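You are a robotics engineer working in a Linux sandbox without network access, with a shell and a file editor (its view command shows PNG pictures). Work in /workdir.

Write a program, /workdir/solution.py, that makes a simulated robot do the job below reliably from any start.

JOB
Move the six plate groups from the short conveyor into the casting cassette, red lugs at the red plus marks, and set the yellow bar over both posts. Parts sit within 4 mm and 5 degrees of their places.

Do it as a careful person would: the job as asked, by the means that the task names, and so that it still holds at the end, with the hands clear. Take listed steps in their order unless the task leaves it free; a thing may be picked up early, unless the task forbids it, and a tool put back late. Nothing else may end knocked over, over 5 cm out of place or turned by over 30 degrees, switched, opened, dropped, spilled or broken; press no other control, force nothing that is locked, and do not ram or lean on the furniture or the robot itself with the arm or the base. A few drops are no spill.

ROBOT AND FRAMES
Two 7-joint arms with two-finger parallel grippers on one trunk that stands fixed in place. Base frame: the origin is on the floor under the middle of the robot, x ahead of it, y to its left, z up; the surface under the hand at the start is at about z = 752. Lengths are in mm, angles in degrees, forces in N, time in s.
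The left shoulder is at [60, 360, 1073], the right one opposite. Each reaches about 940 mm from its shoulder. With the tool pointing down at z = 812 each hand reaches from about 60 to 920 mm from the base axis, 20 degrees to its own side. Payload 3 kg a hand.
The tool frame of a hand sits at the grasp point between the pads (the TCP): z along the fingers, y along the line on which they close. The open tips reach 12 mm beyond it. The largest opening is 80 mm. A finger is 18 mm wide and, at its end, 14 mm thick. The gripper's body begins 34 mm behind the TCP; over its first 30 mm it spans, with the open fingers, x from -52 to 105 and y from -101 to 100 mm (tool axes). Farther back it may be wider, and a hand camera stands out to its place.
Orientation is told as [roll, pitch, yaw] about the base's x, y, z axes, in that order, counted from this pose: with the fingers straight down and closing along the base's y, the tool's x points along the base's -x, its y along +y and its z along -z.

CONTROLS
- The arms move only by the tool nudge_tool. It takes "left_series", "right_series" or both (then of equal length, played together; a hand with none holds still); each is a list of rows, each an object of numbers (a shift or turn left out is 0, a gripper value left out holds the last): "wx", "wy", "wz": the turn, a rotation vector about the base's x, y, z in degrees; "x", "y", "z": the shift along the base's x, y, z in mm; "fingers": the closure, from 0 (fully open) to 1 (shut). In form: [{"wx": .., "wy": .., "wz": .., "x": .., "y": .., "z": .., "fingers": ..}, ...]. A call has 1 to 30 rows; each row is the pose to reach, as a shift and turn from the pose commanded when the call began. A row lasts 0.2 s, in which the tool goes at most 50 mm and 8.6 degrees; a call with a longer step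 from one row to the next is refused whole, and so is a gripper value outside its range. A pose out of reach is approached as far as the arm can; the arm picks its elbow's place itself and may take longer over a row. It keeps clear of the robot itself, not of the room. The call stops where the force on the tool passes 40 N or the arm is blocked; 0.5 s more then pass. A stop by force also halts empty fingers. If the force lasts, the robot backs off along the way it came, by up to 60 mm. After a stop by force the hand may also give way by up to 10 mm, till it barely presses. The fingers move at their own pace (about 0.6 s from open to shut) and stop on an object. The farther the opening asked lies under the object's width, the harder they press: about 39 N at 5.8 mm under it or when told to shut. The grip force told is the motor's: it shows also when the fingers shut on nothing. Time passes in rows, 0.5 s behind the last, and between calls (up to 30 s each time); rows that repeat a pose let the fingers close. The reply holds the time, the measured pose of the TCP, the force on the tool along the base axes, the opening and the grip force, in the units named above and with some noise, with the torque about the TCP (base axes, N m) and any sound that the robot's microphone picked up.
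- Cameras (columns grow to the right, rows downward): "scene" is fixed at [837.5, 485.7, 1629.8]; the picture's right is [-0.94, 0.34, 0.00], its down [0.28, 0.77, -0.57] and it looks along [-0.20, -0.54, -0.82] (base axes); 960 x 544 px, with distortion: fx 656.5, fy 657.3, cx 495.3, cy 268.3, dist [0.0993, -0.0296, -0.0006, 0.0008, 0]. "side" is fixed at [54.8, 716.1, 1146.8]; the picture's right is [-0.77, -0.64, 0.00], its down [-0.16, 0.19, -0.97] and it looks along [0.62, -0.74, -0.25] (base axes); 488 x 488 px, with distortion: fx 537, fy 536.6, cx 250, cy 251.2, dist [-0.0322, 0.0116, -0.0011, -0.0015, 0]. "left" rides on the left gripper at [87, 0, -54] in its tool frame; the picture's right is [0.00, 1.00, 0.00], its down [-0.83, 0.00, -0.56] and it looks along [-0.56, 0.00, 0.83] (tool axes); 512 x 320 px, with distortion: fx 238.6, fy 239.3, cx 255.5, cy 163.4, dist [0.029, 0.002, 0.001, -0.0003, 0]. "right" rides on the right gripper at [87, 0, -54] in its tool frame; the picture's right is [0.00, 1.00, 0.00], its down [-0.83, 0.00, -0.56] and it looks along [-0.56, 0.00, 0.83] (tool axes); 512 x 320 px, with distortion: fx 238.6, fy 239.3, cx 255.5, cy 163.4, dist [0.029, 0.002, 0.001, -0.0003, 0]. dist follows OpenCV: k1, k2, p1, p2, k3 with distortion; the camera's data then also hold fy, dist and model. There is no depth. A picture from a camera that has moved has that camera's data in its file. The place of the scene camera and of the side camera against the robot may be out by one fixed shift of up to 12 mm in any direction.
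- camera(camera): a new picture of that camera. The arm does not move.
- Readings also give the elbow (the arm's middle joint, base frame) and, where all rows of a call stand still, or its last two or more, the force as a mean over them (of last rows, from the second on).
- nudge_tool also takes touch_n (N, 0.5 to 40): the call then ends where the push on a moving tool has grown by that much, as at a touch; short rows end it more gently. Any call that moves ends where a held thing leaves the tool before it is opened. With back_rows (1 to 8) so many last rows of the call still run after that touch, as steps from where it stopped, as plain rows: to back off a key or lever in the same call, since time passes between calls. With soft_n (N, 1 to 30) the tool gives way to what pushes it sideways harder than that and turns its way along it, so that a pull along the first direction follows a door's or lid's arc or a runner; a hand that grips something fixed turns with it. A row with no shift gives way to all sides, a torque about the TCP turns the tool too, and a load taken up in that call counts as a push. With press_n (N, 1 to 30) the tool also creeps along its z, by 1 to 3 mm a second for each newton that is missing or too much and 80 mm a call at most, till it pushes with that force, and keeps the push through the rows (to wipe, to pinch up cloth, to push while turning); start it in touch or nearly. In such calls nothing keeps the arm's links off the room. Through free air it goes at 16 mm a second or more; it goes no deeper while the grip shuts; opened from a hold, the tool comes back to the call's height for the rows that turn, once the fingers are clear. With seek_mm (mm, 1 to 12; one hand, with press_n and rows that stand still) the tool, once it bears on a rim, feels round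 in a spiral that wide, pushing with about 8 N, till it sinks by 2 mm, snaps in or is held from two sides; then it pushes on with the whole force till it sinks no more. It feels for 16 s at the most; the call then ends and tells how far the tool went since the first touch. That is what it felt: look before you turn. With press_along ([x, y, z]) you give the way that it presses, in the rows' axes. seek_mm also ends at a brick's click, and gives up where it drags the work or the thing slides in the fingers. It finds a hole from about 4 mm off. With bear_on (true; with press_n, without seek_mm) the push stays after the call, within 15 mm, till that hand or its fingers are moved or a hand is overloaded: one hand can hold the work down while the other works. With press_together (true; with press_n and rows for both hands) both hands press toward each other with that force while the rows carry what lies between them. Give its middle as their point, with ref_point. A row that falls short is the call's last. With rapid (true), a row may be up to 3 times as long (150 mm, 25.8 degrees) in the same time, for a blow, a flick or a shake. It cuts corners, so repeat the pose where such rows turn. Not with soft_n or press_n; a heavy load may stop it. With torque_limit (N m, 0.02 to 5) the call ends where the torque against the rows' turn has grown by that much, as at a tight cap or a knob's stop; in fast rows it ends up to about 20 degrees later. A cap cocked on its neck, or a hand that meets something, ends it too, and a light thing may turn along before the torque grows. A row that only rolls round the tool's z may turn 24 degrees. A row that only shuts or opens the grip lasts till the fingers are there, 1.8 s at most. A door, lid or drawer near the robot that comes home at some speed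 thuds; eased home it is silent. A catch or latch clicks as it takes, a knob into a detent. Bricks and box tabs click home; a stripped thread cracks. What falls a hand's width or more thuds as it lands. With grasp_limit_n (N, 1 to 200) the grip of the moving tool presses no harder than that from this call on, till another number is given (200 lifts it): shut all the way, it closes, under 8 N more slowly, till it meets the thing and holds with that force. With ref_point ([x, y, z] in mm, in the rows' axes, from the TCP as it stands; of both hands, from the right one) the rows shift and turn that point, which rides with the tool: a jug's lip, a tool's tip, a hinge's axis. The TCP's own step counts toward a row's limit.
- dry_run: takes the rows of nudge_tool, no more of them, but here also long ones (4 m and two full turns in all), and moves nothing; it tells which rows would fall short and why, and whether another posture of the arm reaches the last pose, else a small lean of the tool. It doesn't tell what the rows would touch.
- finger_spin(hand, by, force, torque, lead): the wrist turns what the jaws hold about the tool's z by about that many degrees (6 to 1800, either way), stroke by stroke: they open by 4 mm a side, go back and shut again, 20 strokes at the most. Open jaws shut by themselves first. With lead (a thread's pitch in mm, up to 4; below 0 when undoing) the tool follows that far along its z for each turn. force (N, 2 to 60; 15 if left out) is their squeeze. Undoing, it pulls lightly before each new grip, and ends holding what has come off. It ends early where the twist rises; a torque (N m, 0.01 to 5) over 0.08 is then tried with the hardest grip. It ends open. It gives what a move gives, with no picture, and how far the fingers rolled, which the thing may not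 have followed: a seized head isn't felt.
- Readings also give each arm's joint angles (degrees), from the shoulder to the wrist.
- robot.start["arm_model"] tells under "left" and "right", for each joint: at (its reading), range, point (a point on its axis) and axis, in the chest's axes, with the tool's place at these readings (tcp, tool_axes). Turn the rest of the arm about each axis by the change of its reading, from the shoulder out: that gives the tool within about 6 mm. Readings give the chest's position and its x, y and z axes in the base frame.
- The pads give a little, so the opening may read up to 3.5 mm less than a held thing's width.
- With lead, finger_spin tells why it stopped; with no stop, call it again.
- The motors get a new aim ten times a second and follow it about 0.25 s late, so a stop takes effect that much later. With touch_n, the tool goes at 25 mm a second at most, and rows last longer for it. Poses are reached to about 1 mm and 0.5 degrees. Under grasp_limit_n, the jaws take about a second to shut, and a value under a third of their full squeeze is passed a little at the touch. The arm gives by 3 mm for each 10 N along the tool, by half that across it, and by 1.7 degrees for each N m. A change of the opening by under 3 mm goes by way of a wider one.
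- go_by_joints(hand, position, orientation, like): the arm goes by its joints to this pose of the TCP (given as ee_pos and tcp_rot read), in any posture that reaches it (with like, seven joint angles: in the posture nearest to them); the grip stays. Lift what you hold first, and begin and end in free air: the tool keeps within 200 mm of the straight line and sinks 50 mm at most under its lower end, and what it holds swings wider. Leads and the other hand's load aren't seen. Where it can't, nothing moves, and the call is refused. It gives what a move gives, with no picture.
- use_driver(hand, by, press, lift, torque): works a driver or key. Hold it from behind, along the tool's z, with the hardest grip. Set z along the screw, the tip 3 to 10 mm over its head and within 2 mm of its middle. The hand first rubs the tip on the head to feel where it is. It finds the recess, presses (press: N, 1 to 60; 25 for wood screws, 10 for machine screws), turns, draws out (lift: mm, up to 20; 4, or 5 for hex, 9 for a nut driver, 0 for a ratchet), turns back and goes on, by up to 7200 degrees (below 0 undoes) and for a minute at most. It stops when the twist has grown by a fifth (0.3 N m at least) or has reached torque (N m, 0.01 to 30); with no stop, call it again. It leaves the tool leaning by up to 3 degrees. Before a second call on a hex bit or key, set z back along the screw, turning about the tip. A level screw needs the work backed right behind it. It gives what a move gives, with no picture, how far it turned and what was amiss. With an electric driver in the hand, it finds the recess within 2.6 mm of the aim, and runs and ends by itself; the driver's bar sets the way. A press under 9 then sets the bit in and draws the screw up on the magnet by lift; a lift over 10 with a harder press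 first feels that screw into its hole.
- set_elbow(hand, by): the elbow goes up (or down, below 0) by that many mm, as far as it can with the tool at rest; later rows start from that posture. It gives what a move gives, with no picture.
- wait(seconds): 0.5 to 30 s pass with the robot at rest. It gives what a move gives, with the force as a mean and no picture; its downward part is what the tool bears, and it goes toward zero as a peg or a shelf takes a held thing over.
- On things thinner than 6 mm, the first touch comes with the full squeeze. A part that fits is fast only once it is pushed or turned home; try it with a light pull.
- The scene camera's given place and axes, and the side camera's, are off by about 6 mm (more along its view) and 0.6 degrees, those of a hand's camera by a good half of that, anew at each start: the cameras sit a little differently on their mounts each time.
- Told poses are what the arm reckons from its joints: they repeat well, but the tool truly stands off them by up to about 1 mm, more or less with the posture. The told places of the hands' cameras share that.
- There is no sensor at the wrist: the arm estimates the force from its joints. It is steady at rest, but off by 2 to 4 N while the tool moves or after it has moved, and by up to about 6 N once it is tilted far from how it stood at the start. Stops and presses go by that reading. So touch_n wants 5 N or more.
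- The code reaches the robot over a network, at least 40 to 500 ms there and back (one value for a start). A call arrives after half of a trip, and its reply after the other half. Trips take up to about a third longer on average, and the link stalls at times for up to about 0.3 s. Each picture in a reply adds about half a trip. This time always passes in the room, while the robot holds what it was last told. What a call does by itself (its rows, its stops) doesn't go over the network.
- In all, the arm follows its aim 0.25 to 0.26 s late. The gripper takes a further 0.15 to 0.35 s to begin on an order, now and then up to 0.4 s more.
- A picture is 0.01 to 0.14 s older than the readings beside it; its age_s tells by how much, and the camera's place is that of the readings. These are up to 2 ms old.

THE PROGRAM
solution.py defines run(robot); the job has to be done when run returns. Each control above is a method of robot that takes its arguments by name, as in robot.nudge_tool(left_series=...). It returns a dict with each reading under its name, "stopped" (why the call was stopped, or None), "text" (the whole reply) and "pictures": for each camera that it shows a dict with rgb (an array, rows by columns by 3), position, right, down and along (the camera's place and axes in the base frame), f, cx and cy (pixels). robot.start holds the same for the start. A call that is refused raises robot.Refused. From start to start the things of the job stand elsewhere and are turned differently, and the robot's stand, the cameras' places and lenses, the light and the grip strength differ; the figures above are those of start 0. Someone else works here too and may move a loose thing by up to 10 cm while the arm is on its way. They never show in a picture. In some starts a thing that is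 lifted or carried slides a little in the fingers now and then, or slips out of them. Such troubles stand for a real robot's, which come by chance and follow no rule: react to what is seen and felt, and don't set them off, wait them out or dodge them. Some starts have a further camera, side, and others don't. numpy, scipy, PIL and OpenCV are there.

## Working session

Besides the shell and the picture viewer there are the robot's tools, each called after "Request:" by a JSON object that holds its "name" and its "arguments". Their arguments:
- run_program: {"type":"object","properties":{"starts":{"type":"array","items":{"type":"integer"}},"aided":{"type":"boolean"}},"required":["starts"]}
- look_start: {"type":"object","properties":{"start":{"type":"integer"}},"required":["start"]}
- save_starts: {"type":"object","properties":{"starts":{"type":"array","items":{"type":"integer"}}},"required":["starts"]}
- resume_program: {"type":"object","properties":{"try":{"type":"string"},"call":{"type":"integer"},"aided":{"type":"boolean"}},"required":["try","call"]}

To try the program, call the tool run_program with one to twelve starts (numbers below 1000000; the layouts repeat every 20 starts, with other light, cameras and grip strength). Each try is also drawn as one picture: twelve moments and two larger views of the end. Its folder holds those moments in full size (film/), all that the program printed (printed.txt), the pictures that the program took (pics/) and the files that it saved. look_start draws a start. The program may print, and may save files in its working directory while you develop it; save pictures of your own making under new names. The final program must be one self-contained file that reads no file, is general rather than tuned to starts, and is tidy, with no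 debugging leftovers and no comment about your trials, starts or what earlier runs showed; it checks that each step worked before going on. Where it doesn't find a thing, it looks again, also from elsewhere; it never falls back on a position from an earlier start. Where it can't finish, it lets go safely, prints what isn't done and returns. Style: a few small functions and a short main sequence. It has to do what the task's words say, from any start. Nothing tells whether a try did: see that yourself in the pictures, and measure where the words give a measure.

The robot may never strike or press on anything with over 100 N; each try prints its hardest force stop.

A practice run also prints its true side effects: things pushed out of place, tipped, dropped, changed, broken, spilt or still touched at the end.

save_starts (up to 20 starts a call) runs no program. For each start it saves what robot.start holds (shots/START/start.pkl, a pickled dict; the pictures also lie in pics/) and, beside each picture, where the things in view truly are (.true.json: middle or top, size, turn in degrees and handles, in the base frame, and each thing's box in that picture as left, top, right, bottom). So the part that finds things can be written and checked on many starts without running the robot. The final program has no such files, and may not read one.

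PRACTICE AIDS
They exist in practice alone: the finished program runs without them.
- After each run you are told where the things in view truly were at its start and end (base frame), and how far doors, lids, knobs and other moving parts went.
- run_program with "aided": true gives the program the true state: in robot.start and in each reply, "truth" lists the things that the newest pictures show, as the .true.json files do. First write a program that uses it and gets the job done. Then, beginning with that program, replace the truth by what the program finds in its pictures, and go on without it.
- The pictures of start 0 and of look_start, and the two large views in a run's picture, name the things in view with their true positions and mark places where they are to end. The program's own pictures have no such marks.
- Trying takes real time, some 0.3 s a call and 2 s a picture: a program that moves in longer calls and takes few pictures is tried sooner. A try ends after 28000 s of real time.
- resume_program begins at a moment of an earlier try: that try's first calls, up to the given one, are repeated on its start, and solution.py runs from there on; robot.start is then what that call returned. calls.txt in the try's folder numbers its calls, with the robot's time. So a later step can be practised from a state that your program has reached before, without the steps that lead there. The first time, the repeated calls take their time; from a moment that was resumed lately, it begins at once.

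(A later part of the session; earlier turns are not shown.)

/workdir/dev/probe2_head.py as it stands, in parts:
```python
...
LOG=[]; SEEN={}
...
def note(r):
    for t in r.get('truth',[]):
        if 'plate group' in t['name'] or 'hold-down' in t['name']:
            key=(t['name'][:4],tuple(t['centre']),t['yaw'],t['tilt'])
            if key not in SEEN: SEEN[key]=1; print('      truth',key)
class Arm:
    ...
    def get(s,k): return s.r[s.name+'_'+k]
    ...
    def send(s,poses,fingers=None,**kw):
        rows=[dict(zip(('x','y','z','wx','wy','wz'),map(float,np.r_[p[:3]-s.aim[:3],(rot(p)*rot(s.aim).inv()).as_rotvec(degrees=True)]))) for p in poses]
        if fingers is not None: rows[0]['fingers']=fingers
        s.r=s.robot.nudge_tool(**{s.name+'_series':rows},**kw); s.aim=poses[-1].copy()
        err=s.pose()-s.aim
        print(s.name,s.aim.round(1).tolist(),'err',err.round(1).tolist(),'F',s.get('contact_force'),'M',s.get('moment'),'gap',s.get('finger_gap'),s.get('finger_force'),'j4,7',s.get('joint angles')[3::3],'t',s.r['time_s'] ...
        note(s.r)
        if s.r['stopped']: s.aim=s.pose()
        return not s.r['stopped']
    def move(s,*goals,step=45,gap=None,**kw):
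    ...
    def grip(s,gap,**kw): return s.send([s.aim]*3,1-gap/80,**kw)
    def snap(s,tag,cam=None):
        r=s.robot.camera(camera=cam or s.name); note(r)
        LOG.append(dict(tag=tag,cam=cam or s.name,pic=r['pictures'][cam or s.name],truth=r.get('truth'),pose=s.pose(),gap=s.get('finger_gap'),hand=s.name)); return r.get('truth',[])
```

```bash
cd /workdir; sed -e "s/the commanded pose now.*//" runs/006_start0/printed.txt | cut -c1-250 | sed -n '22,140p'
```

```text
right [650.0, -60.0, 1010.0, 0.0, 0.0, 180.0] err [0.4, 0.3, -0.4, 0.0, 0.0, -0.1] F [0.4, 0.4, 0.7] M [0.06, 0.08, 0.05] gap 79.9 0.1 j4,7 [96.1, -145.7] t 53.6  
right [720.0, -250.0, 1000.0, 0.0, 0.0, 0.0] err [0.2, 0.0, -0.2, 0.2, -0.1, 0.2] F [1.0, 0.0, -0.1] M [0.1, 0.12, 0.07] gap 70.0 0.1 j4,7 [95.2, 7.4] t 60.1  
right [765.0, -250.0, 926.5, 0.0, 0.0, 0.0] err [0.4, 0.3, 0.0, 0.2, -0.1, 0.2] F [1.1, -0.1, 1.2] M [-0.05, 0.15, 0.05] gap 70.0 0.2 j4,7 [85.2, 6.3] t 63.0  
right [765.0, -250.0, 926.5, 0.0, 0.0, 0.0] err [0.3, 0.4, 0.2, 0.2, -0.1, 0.2] F [1.8, -1.3, 0.6] M [0.06, -0.04, -0.03] gap 38.0 39.3 j4,7 [85.2, 6.4] t 65.6  
right [575.0, -250.0, 1053.5, 0.0, 0.0, 0.0] err [0.0, -0.6, -0.6, 0.0, 0.4, 0.3] F [0.4, 0.5, -10.7] M [-0.08, 0.41, 0.04] gap 38.0 38.3 j4,7 [124.0, 11.8] t 69.9  
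      truth ('red-', (592.0, -251.0, 1000.0), 0.0, 18)
right [575.0, -200.0, 1053.5, 0.0, 0.0, 180.0] err [0.0, 0.2, -0.2, 0.2, 0.0, -0.2] F [0.7, 1.8, -11.4] M [-0.05, -0.12, 0.03] gap 38.0 38.6 j4,7 [121.7, -162.3] t 75.7  
      truth ('red-', (558.0, -200.0, 1001.0), 180.0, 18)
right [575.0, -200.0, 943.5, 0.0, 0.0, 180.0] err [0.1, 0.0, -0.1, 0.1, 0.0, -0.2] F [0.7, 1.4, -10.7] M [-0.1, 0.02, 0.03] gap 38.0 39.0 j4,7 [128.3, -162.7] t 77.9  
      truth ('red-', (558.0, -200.0, 890.0), 180.0, 18)
      truth ('red-', (558.0, -200.0, 891.0), 180.0, 18)
right [575.0, -200.0, 877.5, 0.0, 0.0, 180.0] err [1.3, 0.0, 40.9, 0.1, -0.2, -0.2] F [1.4, -0.1, -9.9] M [-0.06, -0.19, 0.07] gap 38.0 39.1 j4,7 [128.6, -163.0] t 81.2 stopped in row 9 (right hand): the force on the tool changed by as much as was as
      truth ('red-', (559.0, -200.0, 866.0), 180.0, 18)
right [576.3, -200.0, 918.4, 0.1, -0.2, 179.8] err [-0.9, 0.4, 0.2, -0.1, 0.1, 0.0] F [0.6, 0.5, 0.2] M [0.04, 0.1, 0.01] gap 53.8 0.0 j4,7 [128.9, -162.9] t 83.5  
      truth ('red-', (596.0, -200.0, 844.0), -179.0, 55)
right [576.3, -200.0, 1000.0, 0.1, -0.2, 179.8] err [-1.3, 0.1, 0.2, -0.1, 0.1, 0.0] F [1.5, 0.6, -0.6] M [-0.09, 0.32, -0.08] gap 53.8 0.2 j4,7 [125.4, -162.6] t 85.4  
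right [720.0, -150.0, 1000.0, 0.0, 0.0, 0.0] err [-1.2, 0.7, 0.0, 0.0, 0.3, 0.2] F [0.9, 0.8, 0.6] M [-0.05, 0.1, 0.01] gap 70.0 0.0 j4,7 [88.1, 11.8] t 91.8  
right [765.0, -150.0, 920.0, 0.0, 0.0, 0.0] err [-1.2, -0.3, -0.1, 0.0, 0.3, 0.3] F [-0.9, 1.7, 1.3] M [-0.33, 0.03, -0.01] gap 70.0 0.1 j4,7 [77.6, 10.0] t 94.6  
right [765.0, -150.0, 920.0, 0.0, 0.0, 0.0] err [-1.3, 0.2, 0.1, 0.0, 0.2, 0.2] F [-0.1, 1.3, 0.8] M [-0.2, 0.37, -0.02] gap 38.0 38.4 j4,7 [77.7, 10.1] t 97.7  
right [575.0, -150.0, 1047.0, 0.0, 0.0, 0.0] err [-1.2, 0.0, -0.1, -0.1, 0.3, 0.3] F [1.0, 2.6, -11.5] M [-0.21, 0.2, -0.04] gap 38.0 38.8 j4,7 [118.7, 21.1] t 101.9  
      truth ('red-', (575.0, -150.0, 1000.0), 0.0, 0)
right [575.0, -120.0, 937.0, 0.0, 0.0, 0.0] err [-1.1, 0.0, 0.1, -0.1, 0.3, 0.3] F [0.0, 1.1, -12.0] M [-0.1, 0.2, 0.01] gap 38.0 39.0 j4,7 [122.4, 21.1] t 104.7  
      truth ('red-', (575.0, -120.0, 891.0), 0.0, 0)
right [575.0, -120.0, 871.0, 0.0, 0.0, 0.0] err [-0.7, 0.6, 5.3, -0.4, 0.0, 0.2] F [0.8, 1.5, -9.4] M [-0.08, 0.25, 0.09] gap 38.0 39.0 j4,7 [123.4, 18.9] t 109.5 stopped in row 16 (right hand): the force on the tool changed by as much as was asked; 
      truth ('red-', (576.0, -120.0, 830.0), 0.0, 0)
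right [574.3, -119.4, 876.3, -0.4, 0.0, 0.2] err [-0.4, -0.3, 0.2, 0.1, 0.5, 0.0] F [0.9, 0.7, 0.5] M [-0.07, 0.23, 0.11] gap 54.1 0.0 j4,7 [123.2, 18.5] t 111.2  
      truth ('red-', (576.0, -121.0, 827.0), 0.0, 0)
right [574.3, -119.4, 1000.0, -0.4, 0.0, 0.2] err [-0.4, -0.8, 0.3, 0.2, 0.3, -0.1] F [0.1, 0.9, 0.3] M [-0.04, 0.07, 0.04] gap 54.1 0.1 j4,7 [119.4, 22.8] t 113.3  
right [717.0, -49.8, 1000.0, 0.0, 0.0, 1.0] err [-0.7, -0.7, -0.1, 0.4, 0.4, 0.2] F [1.0, -0.4, 0.2] M [0.0, 0.19, 0.03] gap 70.0 0.1 j4,7 [76.7, 19.0] t 116.2  
right [762.0, -49.0, 920.0, 0.0, 0.0, 1.0] err [-0.4, -1.4, -0.3, 0.5, 0.4, 0.1] F [1.0, 0.0, 0.8] M [0.05, 0.22, 0.01] gap 70.0 0.0 j4,7 [64.0, 17.7] t 119.0  
right [762.0, -49.0, 920.0, 0.0, 0.0, 1.0] err [-0.5, -0.5, 0.4, 0.3, 0.3, 0.2] F [1.1, 1.3, 0.7] M [-0.11, 0.2, -0.01] gap 38.0 39.2 j4,7 [63.8, 17.8] t 121.5  
      truth ('red-', (762.0, -50.0, 874.0), 1.0, 0)
right [575.0, -49.0, 1047.0, 0.0, 0.0, 1.0] err [-0.3, -0.4, -0.8, 0.5, 0.4, 0.1] F [0.8, -0.5, -11.2] M [0.08, 0.2, 0.18] gap 38.0 39.4 j4,7 [108.9, 27.3] t 125.6  
      truth ('red-', (575.0, -49.0, 1000.0), 1.0, 0)
right [575.0, -40.0, 1047.0, 0.0, 0.0, 180.0] err [-0.5, -0.8, -0.3, 0.5, 0.0, -0.4] F [0.4, 0.5, -11.9] M [-0.02, 0.11, 0.05] gap 38.0 39.0 j4,7 [107.6, -147.2] t 131.3  
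      truth ('red-', (574.0, -41.0, 1000.0), 180.0, 1)
right [575.0, -40.0, 937.0, 0.0, 0.0, 180.0] err [0.0, -0.3, -0.4, 0.5, 0.0, 0.1] F [0.6, 2.0, -10.3] M [-0.19, 0.19, 0.09] gap 38.0 39.0 j4,7 [113.8, -148.4] t 133.5  
      truth ('red-', (575.0, -41.0, 890.0), -180.0, 1)
right [575.0, -40.0, 871.0, 0.0, 0.0, 180.0] err [-0.1, -0.3, 3.3, 0.3, 0.3, 0.1] F [-1.2, 1.0, -9.8] M [-0.14, 0.03, 0.0] gap 38.0 39.4 j4,7 [115.3, -148.2] t 138.5 stopped in row 17 (right hand): the force on the tool changed by as much as was aske
      truth ('red-', (575.0, -41.0, 828.0), -180.0, 0)
right [574.9, -40.3, 874.3, 0.3, 0.3, 180.1] err [0.1, 0.1, 0.0, 0.0, 0.0, 0.0] F [-0.1, 0.4, 1.0] M [-0.06, 0.14, -0.06] gap 54.1 0.0 j4,7 [115.2, -148.2] t 140.3  
      truth ('red-', (576.0, -41.0, 827.0), -180.0, 0)
right [574.9, -40.3, 1000.0, 0.3, 0.3, 180.1] err [-0.1, 0.0, -0.2, 0.0, 0.0, 0.0] F [0.6, 1.3, 0.0] M [-0.17, 0.08, 0.03] gap 54.1 0.0 j4,7 [111.2, -147.8] t 142.5  
right [574.9, -40.3, 1100.0, 0.3, 0.3, 180.1] err [-0.5, 0.1, 0.5, 0.0, 0.1, 0.0] F [-0.2, 0.8, -1.0] M [-0.05, 0.1, 0.07] gap 54.1 0.1 j4,7 [102.9, -147.8] t 144.9  
right [400.0, -520.0, 1180.0, 0.0, 0.0, 0.0] err [0.0, -0.3, -0.4, -0.1, 0.0, 0.0] F [1.3, 2.2, 0.4] M [-0.2, 0.35, 0.05] gap 54.1 0.1 j4,7 [134.8, -18.6] t 151.0  
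left [720.0, 50.0, 1000.0, 0.0, 0.0, 0.0] err [0.3, -0.4, 0.1, 0.1, -0.1, 0.0] F [-0.8, 2.2, 0.2] M [-0.33, -0.15, 0.03] gap 70.0 0.2 j4,7 [74.9, 37.5] t 155.5  
left [765.0, 50.0, 920.0, 0.0, 0.0, 0.0] err [-0.5, -0.2, 0.2, 0.1, -0.1, 0.0] F [-0.1, 2.0, 0.3] M [-0.19, 0.05, 0.05] gap 70.0 0.1 j4,7 [61.9, 35.6] t 158.4  
left [765.0, 50.0, 920.0, 0.0, 0.0, 0.0] err [-0.2, -0.2, -0.4, 0.1, -0.1, -0.1] F [0.3, 1.3, 1.5] M [-0.09, 0.51, -0.18] gap 38.0 38.8 j4,7 [62.0, 35.5] t 161.4  
left [575.0, 50.0, 1047.0, 0.0, 0.0, 0.0] err [0.0, -0.1, -0.9, 0.2, 0.0, 0.0] F [-0.2, 1.2, -12.9] M [-0.17, 0.05, 0.06] gap 38.0 38.5 j4,7 [108.7, 39.4] t 165.7  
      truth ('red-', (575.0, 50.0, 1000.0), 0.0, 0)
left [575.0, 40.0, 937.0, 0.0, 0.0, 0.0] err [0.4, -0.1, -0.6, 0.2, 0.0, 0.0] F [-2.3, 2.1, -13.5] M [-0.17, -0.21, 0.09] gap 38.0 39.1 j4,7 [113.0, 46.9] t 168.6  
      truth ('red-', (576.0, 40.0, 891.0), 0.0, 0)
left [575.0, 40.0, 871.0, 0.0, 0.0, 0.0] err [-0.1, 0.0, 2.5, 0.2, 0.0, 0.0] F [-0.7, 1.8, -11.8] M [-0.13, -0.12, -0.1] gap 38.0 39.3 j4,7 [113.8, 50.3] t 173.6 stopped in row 17 (left hand): the force on the tool changed by as much as was asked; 
      truth ('red-', (575.0, 40.0, 828.0), 0.0, 0)
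left [574.9, 40.0, 873.5, 0.2, 0.0, 0.0] err [0.1, -0.1, 0.1, 0.0, 0.0, 0.0] F [-0.4, 1.7, 0.7] M [-0.16, -0.06, -0.05] gap 54.1 0.0 j4,7 [113.7, 50.2] t 175.3  
      truth ('red-', (576.0, 40.0, 827.0), 0.0, 0)
left [574.9, 40.0, 1000.0, 0.2, 0.0, 0.0] err [-0.3, -0.1, -0.1, 0.0, 0.0, 0.0] F [-0.6, 2.5, 0.3] M [-0.18, -0.05, 0.02] gap 54.1 0.1 j4,7 [110.6, 42.6] t 177.4  
left [720.0, 150.0, 1000.0, 0.0, 0.0, 0.0] err [0.1, -0.2, -0.3, 0.2, 0.0, 0.0] F [0.0, 1.5, 1.0] M [-0.04, 0.01, -0.06] gap 70.0 0.0 j4,7 [87.4, 30.1] t 180.5  
left [765.0, 150.0, 920.0, 0.0, 0.0, 0.0] err [0.5, -0.2, 0.3, 0.2, -0.1, 0.0] F [-0.7, 1.6, -0.6] M [-0.15, -0.1, 0.07] gap 70.0 0.0 j4,7 [76.6, 29.5] t 183.3  
left [765.0, 150.0, 920.0, 0.0, 0.0, 0.0] err [0.1, -0.3, 0.3, 0.1, 0.0, -0.1] F [-0.9, 2.1, -1.3] M [-0.35, -0.5, 0.14] gap 38.0 39.0 j4,7 [76.7, 29.4] t 185.9  
left [575.0, 150.0, 1047.0, 0.0, 0.0, 0.0] err [0.4, -0.5, -0.4, 0.2, 0.0, 0.0] F [0.0, 1.8, -11.9] M [-0.18, -0.05, -0.02] gap 38.0 39.1 j4,7 [118.6, 24.7] t 190.2  
      truth ('red-', (575.0, 150.0, 1000.0), 0.0, 0)
left [575.0, 120.0, 1047.0, 0.0, 0.0, -180.0] err [0.1, 0.3, 0.1, 0.1, -0.4, 0.4] F [-0.4, 3.0, -11.6] M [-0.32, -0.07, 0.08] gap 38.0 38.9 j4,7 [115.8, -147.7] t 195.9  
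      truth ('red-', (575.0, 120.0, 1001.0), -180.0, 0)
left [575.0, 120.0, 937.0, 0.0, 0.0, -180.0] err [0.3, -0.6, -0.4, 0.0, -0.3, 0.0] F [-1.2, 0.6, -10.7] M [-0.04, -0.14, -0.03] gap 38.0 39.1 j4,7 [121.3, -138.7] t 198.2  
      truth ('red-', (575.0, 120.0, 890.0), -180.0, 0)
left [575.0, 120.0, 871.0, 0.0, 0.0, -180.0] err [0.3, -0.7, 3.5, 0.0, -0.3, 0.1] F [0.6, 2.1, -11.8] M [-0.15, 0.02, 0.04] gap 38.0 38.8 j4,7 [121.7, -133.7] t 203.0 stopped in row 17 (left hand): the force on the tool changed by as much as was aske
      truth ('red-', (575.0, 119.0, 828.0), -180.0, 0)
left [575.3, 119.3, 874.5, 0.0, -0.3, -179.9] err [0.0, 0.0, 0.0, 0.0, 0.0, -0.1] F [-1.3, 2.5, 0.3] M [-0.19, -0.19, 0.05] gap 54.1 0.1 j4,7 [121.6, -133.7] t 204.8  
      truth ('red-', (576.0, 119.0, 827.0), -180.0, 0)
left [575.3, 119.3, 1000.0, 0.0, -0.3, -179.9] err [0.0, -0.3, -0.1, 0.0, 0.0, -0.1] F [-0.6, 2.3, -1.1] M [-0.23, -0.06, -0.09] gap 54.1 0.0 j4,7 [118.7, -144.2] t 206.9  
left [720.0, 250.0, 1000.0, 0.0, 0.0, 0.0] err [-0.3, -0.1, 0.1, 0.2, -0.1, 0.0] F [-0.5, 1.9, -0.6] M [-0.13, 0.07, 0.07] gap 70.0 0.0 j4,7 [95.0, 16.3] t 213.4  
left [765.0, 250.0, 926.5, 0.0, 0.0, 0.0] err [0.0, -0.2, -0.2, 0.2, -0.1, -0.1] F [-0.2, 1.9, 0.0] M [-0.2, -0.01, -0.07] gap 70.0 0.0 j4,7 [85.0, 16.8] t 216.3  
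left [765.0, 250.0, 926.5, 0.0, 0.0, 0.0] err [0.0, -0.4, -0.1, 0.2, 0.0, 0.0] F [0.7, 2.7, 0.3] M [-0.03, 0.07, -0.04] gap 38.0 39.0 j4,7 [85.0, 16.8] t 218.9  
      truth ('red-', (765.0, 250.0, 874.0), 0.0, 0)
left [575.0, 250.0, 1053.5, 0.0, 0.0, 0.0] err [-1.4, -1.9, -0.3, -0.7, 0.6, -0.2] F [-2.7, -2.2, -11.1] M [-0.67, 0.15, -0.04] gap 38.0 38.7 j4,7 [124.1, 10.4] t 223.1  
      truth ('red-', (596.0, 247.0, 1002.0), 0.0, 23)
left [575.0, 200.0, 943.5, 0.0, 0.0, 0.0] err [-0.2, -0.1, -1.0, -0.1, 0.3, -0.1] F [-0.2, 1.9, -11.4] M [-0.14, 0.21, -0.01] gap 38.0 39.0 j4,7 [128.1, 21.1] t 226.2  
      truth ('red-', (597.0, 200.0, 891.0), 0.0, 23)
      truth ('red-', (597.0, 200.0, 892.0), 0.0, 23)
left [575.0, 200.0, 877.5, 0.0, 0.0, 0.0] err [-0.7, -0.6, 39.4, -0.1, 0.3, -0.1] F [-3.1, 2.6, -9.4] M [-0.14, 0.18, 0.0] gap 38.0 38.4 j4,7 [128.8, 23.7] t 229.4 stopped in row 9 (left hand): the force on the tool changed by as much as was asked; 
      truth ('red-', (597.0, 200.0, 866.0), 0.0, 23)
left [574.3, 199.4, 916.9, -0.1, 0.3, -0.1] err [0.5, 0.0, 0.2, 0.0, 0.0, 0.0] F [0.0, 2.8, 1.1] M [-0.23, 0.0, -0.04] gap 54.1 0.1 j4,7 [128.7, 23.7] t 231.0  
      truth ('red-', (560.0, 200.0, 841.0), 1.0, 59)
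left [574.3, 199.4, 1000.0, -0.1, 0.3, -0.1] err [0.1, -0.1, 0.2, 0.0, 0.0, 0.0] F [-0.2, 1.5, -0.5] M [-0.08, -0.05, 0.03] gap 54.1 0.0 j4,7 [125.4, 18.8] t 232.9  
left [400.0, 520.0, 1180.0, 0.0, 0.0, 0.0] err [0.3, -0.2, -0.1, 0.1, -0.1, -0.2] F [0.1, 3.6, -0.7] M [-0.38, -0.03, 0.08] gap 54.1 0.1 j4,7 [134.8, -25.2] t 237.8  
right [515.0, -13.0, 1100.0, 0.0, 20.0, 0.0] err [-0.2, 0.3, -0.1, -0.3, 0.1, 0.2] F [1.8, -0.3, 0.5] M [-0.02, 0.17, 0.11] gap 54.1 0.1 j4,7 [94.2, 35.2] t 241.6  
phi 32
roll -32
right [440.0, -13.0, 960.0, -32.0, 0.0, 88.0] err [-0.1, 0.1, 0.5, -0.2, -0.1, -0.2] F [0.5, 0.6, 1.9] M [0.16, 0.35, 0.11] gap 43.9 0.1 j4,7 [142.6, 6.3] t 247.3  
right [440.0, -13.0, 786.0, -32.0, 0.0, 88.0] err [-0.1, 0.3, -0.4, -0.2, -0.1, -0.2] F [0.0, 1.0, 1.1] M [0.03, 0.11, 0.14] gap 43.9 0.0 j4,7 [132.7, 44.6] t 251.1  
right [440.0, -13.0, 786.0, -32.0, 0.0, 88.0] err [-0.4, 0.4, -0.3, -0.2, 0.0, -0.1] F [-0.8, 1.7, 0.3] M [-0.05, -0.01, 0.12] gap 24.8 15.1 j4,7 [132.7, 44.5] t 254.9  
      truth ('hold', (441.0, -13.0, 766.0), -92.0, 1)
right [403.0, -13.0, 787.0, -32.0, 0.0, 88.0] err [0.3, -0.5, -0.2, -0.2, 0.0, 0.0] F [-0.9, 0.8, 0.4] M [0.01, 0.1, 0.12] gap 24.4 14.7 j4,7 [137.0, 48.3] t 258.6  
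      truth ('hold', (405.0, -14.0, 767.0), -92.0, 0)
right [403.0, -13.0, 787.0, -32.0, 0.0, 88.0] err [-0.7, 0.0, -0.5, -0.2, 0.0, 0.0] F [-1.2, 1.4, 0.2] M [-0.04, 0.04, 0.09] gap 43.6 0.0 j4,7 [137.0, 48.4] t 261.7  
      truth ('hold', (405.0, -14.0, 766.0), -92.0, 0)
right [403.0, -13.0, 960.0, -32.0, 0.0, 88.0] err [-0.5, 0.0, -0.3, -0.1, 0.0, 0.0] F [-1.4, -0.7, 0.5] M [0.22, 0.02, 0.09] gap 43.6 0.1 j4,7 [147.1, 7.8] t 264.0  
right [495.0, -13.0, 1100.0, 0.0, 20.0, 0.0] err [-0.3, 0.0, 0.0, 0.0, 0.0, 0.0] F [0.1, 1.6, -0.3] M [-0.21, 0.07, 0.08] gap 43.6 0.1 j4,7 [98.8, 34.9] t 269.1  
right [405.0, -14.0, 960.0, 0.0, 0.0, 88.0] err [-0.6, 0.3, -0.3, -0.2, 0.1, -0.2] F [1.0, 1.4, 0.7] M [-0.05, 0.23, 0.11] gap 43.6 0.1 j4,7 [137.8, -42.9] t 273.9  
right [405.0, -14.0, 850.0, 0.0, 0.0, 88.0] err [-0.6, -0.4, -0.1, -0.2, 0.1, -0.2] F [-0.2, 1.3, -0.6] M [-0.11, 0.08, 0.13] gap 43.6 0.2 j4,7 [139.7, -33.6] t 276.1  
right [405.0, -14.0, 784.0, 0.0, 0.0, 88.0] err [-0.3, 0.0, -0.1, -0.2, 0.1, -0.3] F [0.0, 1.0, 0.4] M [0.01, 0.11, 0.2] gap 43.6 0.2 j4,7 [137.5, -27.2] t 278.9  
right [405.0, -14.0, 784.0, 0.0, 0.0, 88.0] err [-0.3, 0.0, 0.1, -0.3, 0.1, 0.1] F [-0.4, 0.2, 1.3] M [0.12, 0.08, 0.13] gap 17.8 39.6 j4,7 [137.6, -27.4] t 281.4  
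right [575.0, 0.0, 968.0, 0.0, 0.0, 90.0] err [0.1, 0.1, -0.4, -0.2, 0.1, 0.1] F [0.5, -0.1, -4.6] M [-0.03, 0.26, 0.05] gap 17.8 39.2 j4,7 [107.5, -48.8] t 287.7  
      truth ('hold', (575.0, 1.0, 950.0), -90.0, 0)
right [575.0, 0.0, 926.0, 0.0, 0.0, 90.0] err [0.1, 0.6, 27.8, -0.3, 0.2, -0.2] F [0.1, 2.5, -1.8] M [-0.59, 0.28, -0.05] gap 17.8 38.8 j4,7 [108.0, -48.0] t 291.4 stopped in row 8 (right hand): the force on the tool changed by as much as was asked; 
      truth ('hold', (575.0, 1.0, 936.0), -90.0, 0)
right [575.1, 0.6, 953.8, -0.3, 0.2, 89.8] err [0.0, -0.1, 0.0, 0.0, 0.1, 0.0] F [0.3, 2.1, 0.3] M [-0.23, 0.22, 0.01] gap 43.9 0.2 j4,7 [107.9, -47.9] t 293.8  
      truth ('hold', (575.0, 1.0, 936.0), -90.0, 1)
right [575.0, 0.0, 1050.0, 0.0, 0.0, 90.0] err [-0.3, -0.6, -0.2, 0.2, 0.1, 0.3] F [1.7, 0.9, -0.6] M [-0.05, 0.22, 0.11] gap 43.9 0.0 j4,7 [102.0, -51.0] t 295.9  
right [555.0, 0.0, 1200.0, 0.0, 20.0, 0.0] err [0.1, -0.2, -0.1, 0.0, -0.2, 0.1] F [0.6, 1.7, -1.3] M [-0.26, 0.23, -0.02] gap 43.9 0.1 j4,7 [64.9, 36.7] t 300.2  
right [545.0, -120.0, 1050.0, 0.0, 10.0, 0.0] err [-0.3, -0.8, 0.2, 0.2, 0.0, 0.1] F [0.4, 1.7, -0.9] M [-0.2, 0.18, 0.21] gap 43.9 0.2 j4,7 [113.8, 23.5] t 303.3  
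```

```bash
cd /workdir; cat > dev/mont.py <<'EOF'
import pickle,cv2,numpy as np,sys
L=pickle.load(open(sys.argv[1]+'/log.pkl','rb'))
sel=sys.argv[2].split(',') if len(sys.argv)>2 else None
ims=[]
for i,e in enumerate(L):
    if sel and e['tag'] not in sel and str(i) not in sel: continue
    m=e['pic']['rgb'][...,::-1].copy()
    m=cv2.resize(m,(512,320),interpolation=cv2.INTER_AREA)
    cv2.putText(m,f"{i} {e['tag']}",(5,22),0,0.7,(0,255,255),2); ims.append(m)
n=4 if len(ims)>6 else 3
while len(ims)%n: ims.append(ims[0]*0)
cv2.imwrite('/workdir/dbg/m.png',np.vstack([np.hstack(ims[r*n:r*n+n]) for r in range(len(ims)//n)]))
EOF
python3 dev/mont.py runs/006_start0 survey,15,16,40,41,lean,barpre,baropen,barheld,end
```

```text
(no output)
```

View /workdir/dbg/m.png

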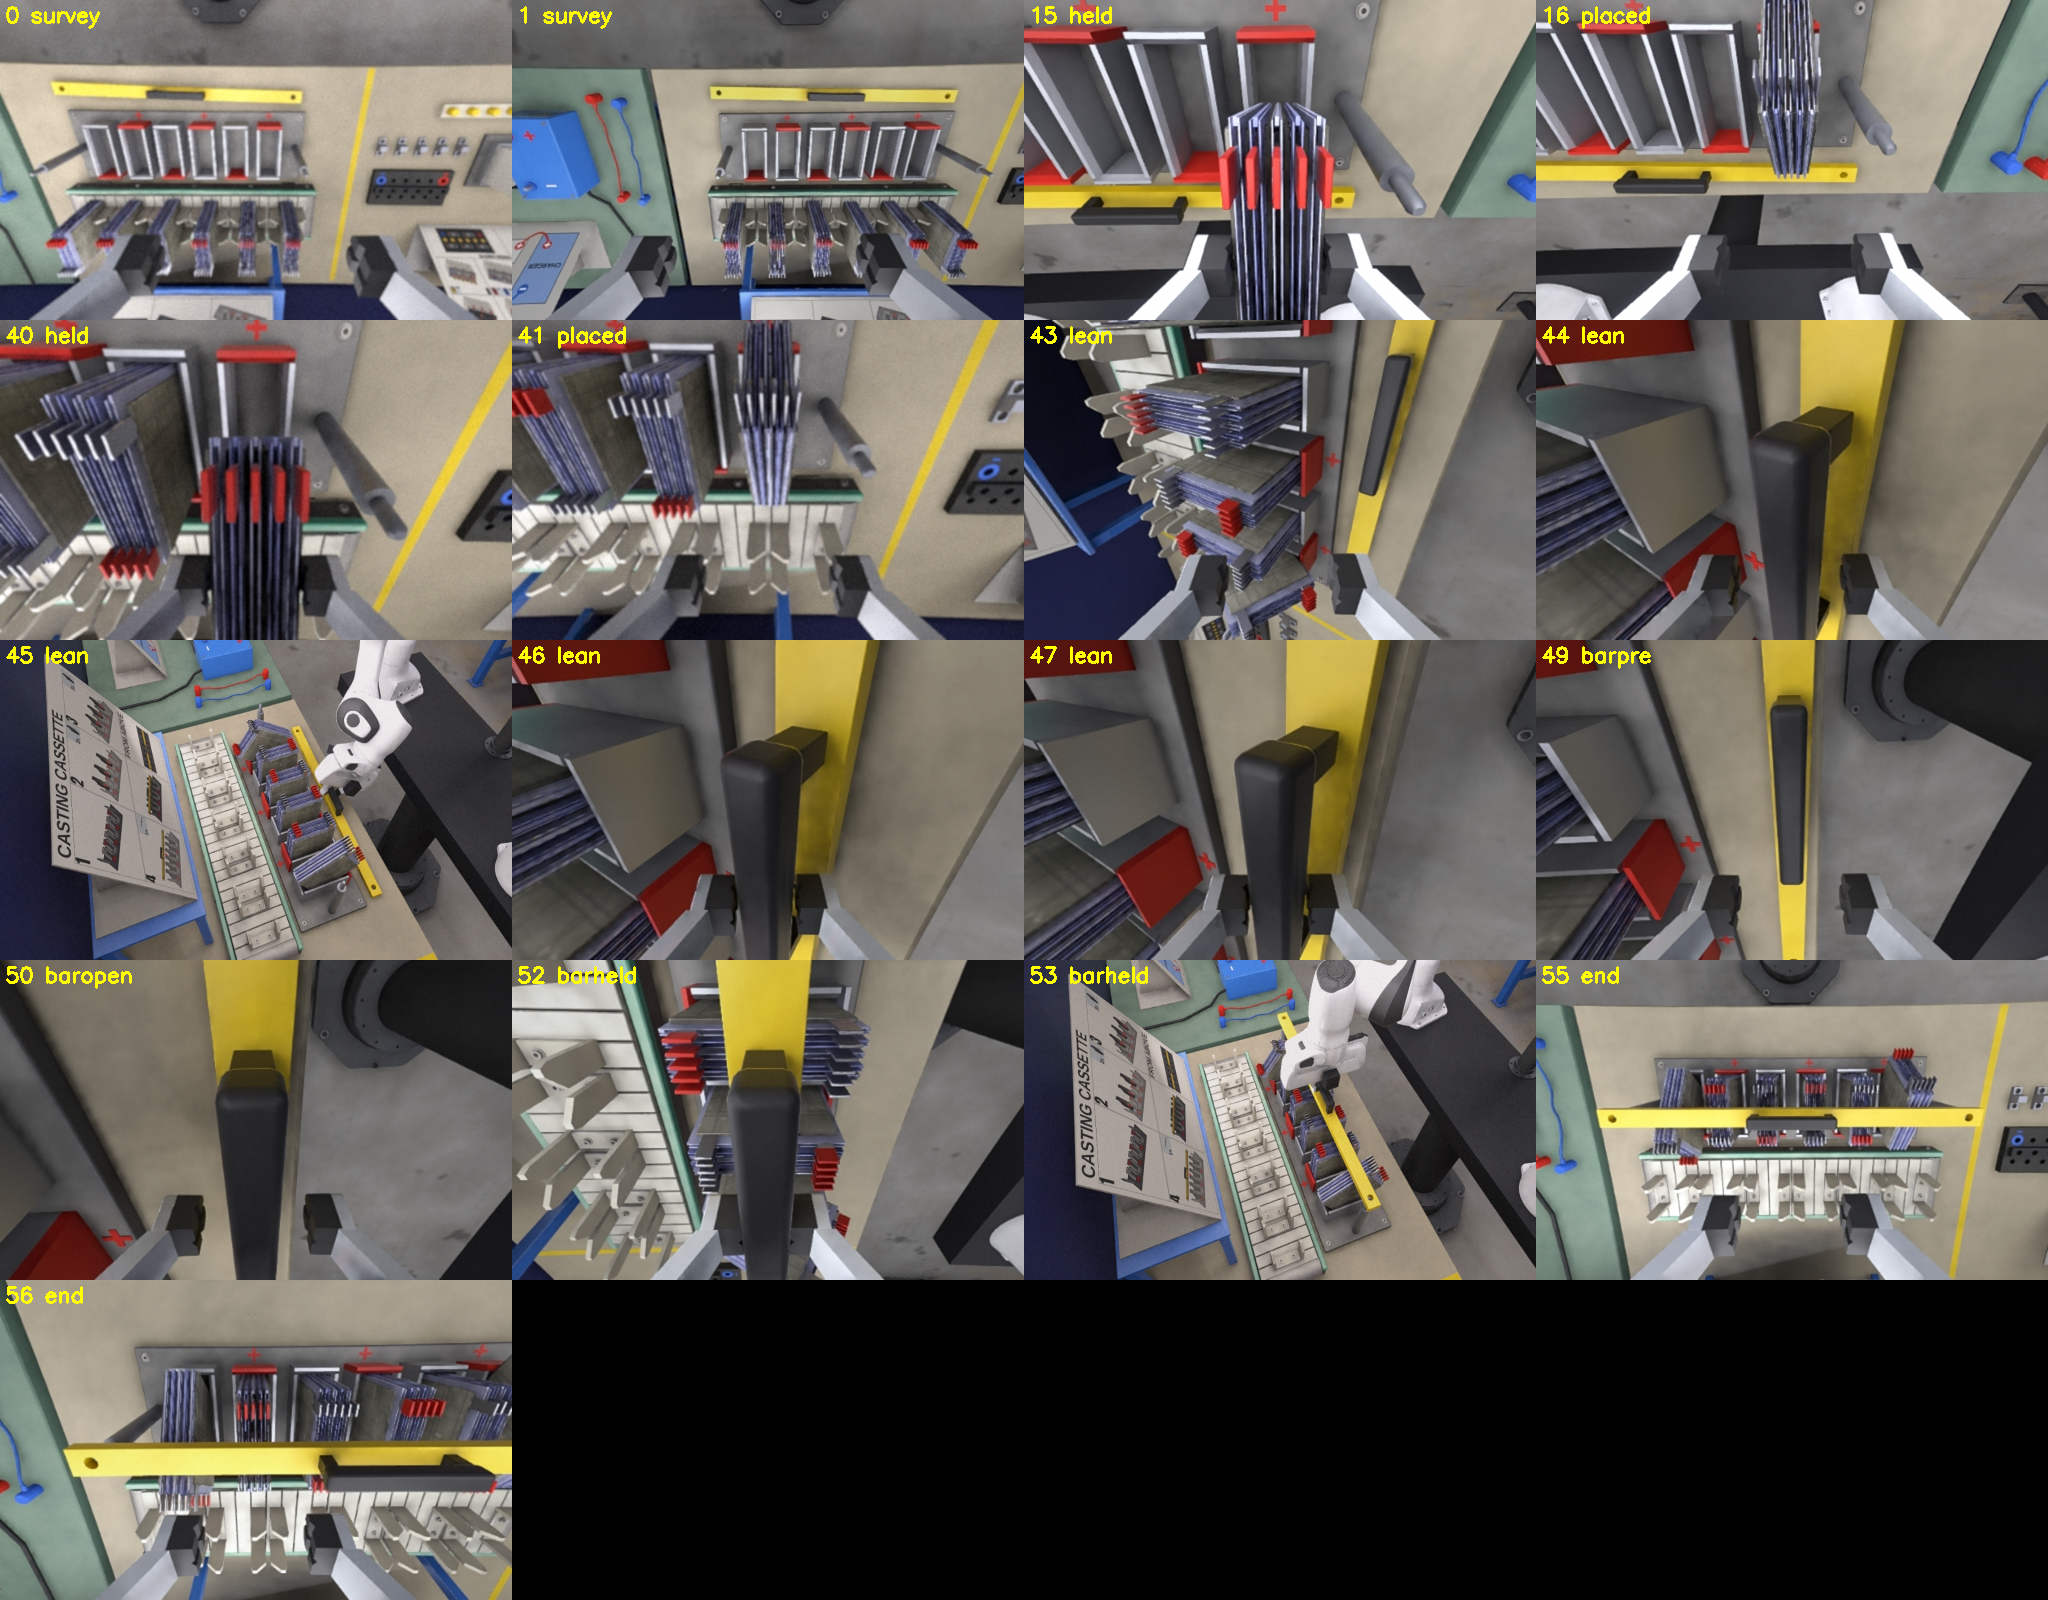

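```bash
cd /workdir; python3 - <<'EOF'
s=open('dev/probe2_head.py').read()
s=s.replace("""s.r['stopped'] or '',{k:v for k,v in s.r.items() if not k.startswith(('left_','right_','chest')) and k not in('text','time_s','stopped','truth','pictures') and 'allow' not in k} or '')""","""(s.r['stopped'] or '')[:90],{k:v for k,v in s.r.items() if not k.startswith(('left_','right_','chest','stop')) and k not in('text','time_s','stopped','truth','pictures') and 'allow' not in k} or '')""")
open('dev/probe2_head.py','w').write(s)
EOF
cat dev/probe2_head.py > solution.py; cat >> solution.py <<'EOF'
def wrap(a,lo): return (a-lo)%360+lo
def job(robot):
    A={n:Arm(robot,n) for n in('left','right')}
    note(robot.start)
    G=sorted([t for t in robot.start['truth'] if 'plate group' in t['name'] and abs(t['centre'][2]-873)<3],key=lambda t:t['centre'][1])
    cx=np.median([g['centre'][0] for g in G])-190; cy=np.median([g['centre'][1]-100*(i-2.5) for i,g in enumerate(G)])
    print('cassette',cx,cy)
    def park(a): a.move(np.r_[a.aim[:2],max(a.aim[2],1100),a.aim[3:]],(400,520*a.side,1180,0,0,0))
    def near(a,name,p): return min([t for t in a.r['truth'] if name in t['name']],key=lambda t:np.linalg.norm(np.subtract(t['centre'],p)))
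    for a in A.values(): a.move((430,170*a.side,1270,0,10,0))
    for a in A.values(): a.snap('survey')
    park(A['left'])
    cur=A['right']
    for i,g in sorted(enumerate(G),key=lambda e:abs(e[1]['yaw'])<45):
        a=A['left' if g['centre'][1]>-20 else 'right']
        if a is not cur: park(cur); cur=a
        h=128.5 if i in(0,5) else 122
        x,y,z=g['centre']; yaw=g['yaw']
        for attempt in range(2):
            for k in range(3):
                yaw=-a.side*wrap(-a.side*yaw,-100); d=np.array([np.cos(np.radians(yaw)),np.sin(np.radians(yaw))])
                a.move((x-45*d[0],y-45*d[1],1000,0,0,yaw),gap=60)
                g=near(a,'plate group',(x,y,z))
                moved=np.linalg.norm(np.subtract(g['centre'],(x,y,z)))
                x,y,z=g['centre']; yaw=g['yaw']
                if moved<3: break
                print('!!! MOVED',g); a.snap('moved','scene')
            yaw=-a.side*wrap(-a.side*yaw,-100)
            a.move((x,y,z-75+h,0,0,yaw),step=25)
            a.grip(0)
            px,py=cx,cy+80*(i-2.5); pyaw=0 if i%2 else -180*a.side
            ok=a.move((x-20*d[0]*d[0],y,798+h+72,0,0,yaw),(cx+90,y,928+h,0,0,yaw),step=30) and a.move((px,py,928+h,0,0,yaw),step=30) and a.move((px,py,928+h,0,0,pyaw),(px,py,825+h,0,0,pyaw),step=30)
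            g=near(a,'plate group',a.aim[:3]-(0,0,50))
            if ok and a.get('finger_gap')>30: break
            print('!!! LOST',g)
            a.snap('lost'); a.snap('lost','scene'); a.move(np.r_[a.aim[:2],1100,a.aim[3:]],gap=60)
            g=near(a,'plate group',(x,y,z))
            if g['tilt']>5: return
            x,y,z=g['centre']; yaw=g['yaw']
        else: return
        if g['tilt']>1 or np.abs(np.subtract(g['centre'],(px,py,825+75.5))).max()>2: print('!!! SLID',g,(px,py,900.5)); a.snap('slid')
        a.move((px,py,746+h,0,0,pyaw),step=5,touch_n=9)
        a.grip(50); a.move(np.r_[a.aim[:2],1000,a.aim[3:]])
    def bar(a):
        return [t for t in a.r['truth'] if 'hold-down' in t['name']][0]
    b=[t for t in robot.start['truth'] if 'hold-down' in t['name']][0]
    a=A['left' if (b['centre'][1]+cy)>0 else 'right']
    if a is not cur: park(cur); cur=a
    a.move((cx-60,b['centre'][1],1100,0,20,0)); a.snap('bar'); b=bar(a)
    x,y,z=b['centre']; yaw=b['yaw'] if a.side==1 else b['yaw']+180
    phi=next(p for p in range(0,60) if 101*np.cos(np.radians(p))-34*np.sin(np.radians(p))<cx-x-59-7)
    print('phi',phi)
    if phi>36: return
    if phi:
        roll=phi*a.side
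        a.move((x,y,960,roll,0,yaw),gap=44)
        a.move((x,y,786,roll,0,yaw),step=20)
        a.grip(0,grasp_limit_n=15)
        a.move((cx-170,y,787,roll,0,yaw),step=10)
        a.grip(44,grasp_limit_n=200); a.move((cx-170,y,960,roll,0,yaw))
        b=bar(a)
        x,y,z=b['centre']; yaw=b['yaw'] if a.side==1 else b['yaw']+180
    a.move((x,y,960,0,0,yaw),gap=44); a.move((x,y,784,0,0,yaw),step=25)
    a.grip(0); a.snap('barshut')
    fy=-90*a.side
    ok=a.move((x,y,985,0,0,yaw),(cx,cy,985,0,0,fy),(cx,cy,968,0,0,fy),step=25); a.snap('barheld')
    if not ok: print('!!! LOST bar'); a.snap('lost','scene'); return
    a.move((cx,cy,926,0,0,fy),step=3,touch_n=7)
    a.grip(44); a.move((cx,cy,1050,0,0,fy)); a.move((cx-20,cy,1200,0,20,0)); a.snap('end')
def run(robot):
    try: job(robot)
    finally: pickle.dump(LOG,open('log.pkl','wb'))
EOF
cp solution.py dev/probe3.py
```

```text
(no output)
```

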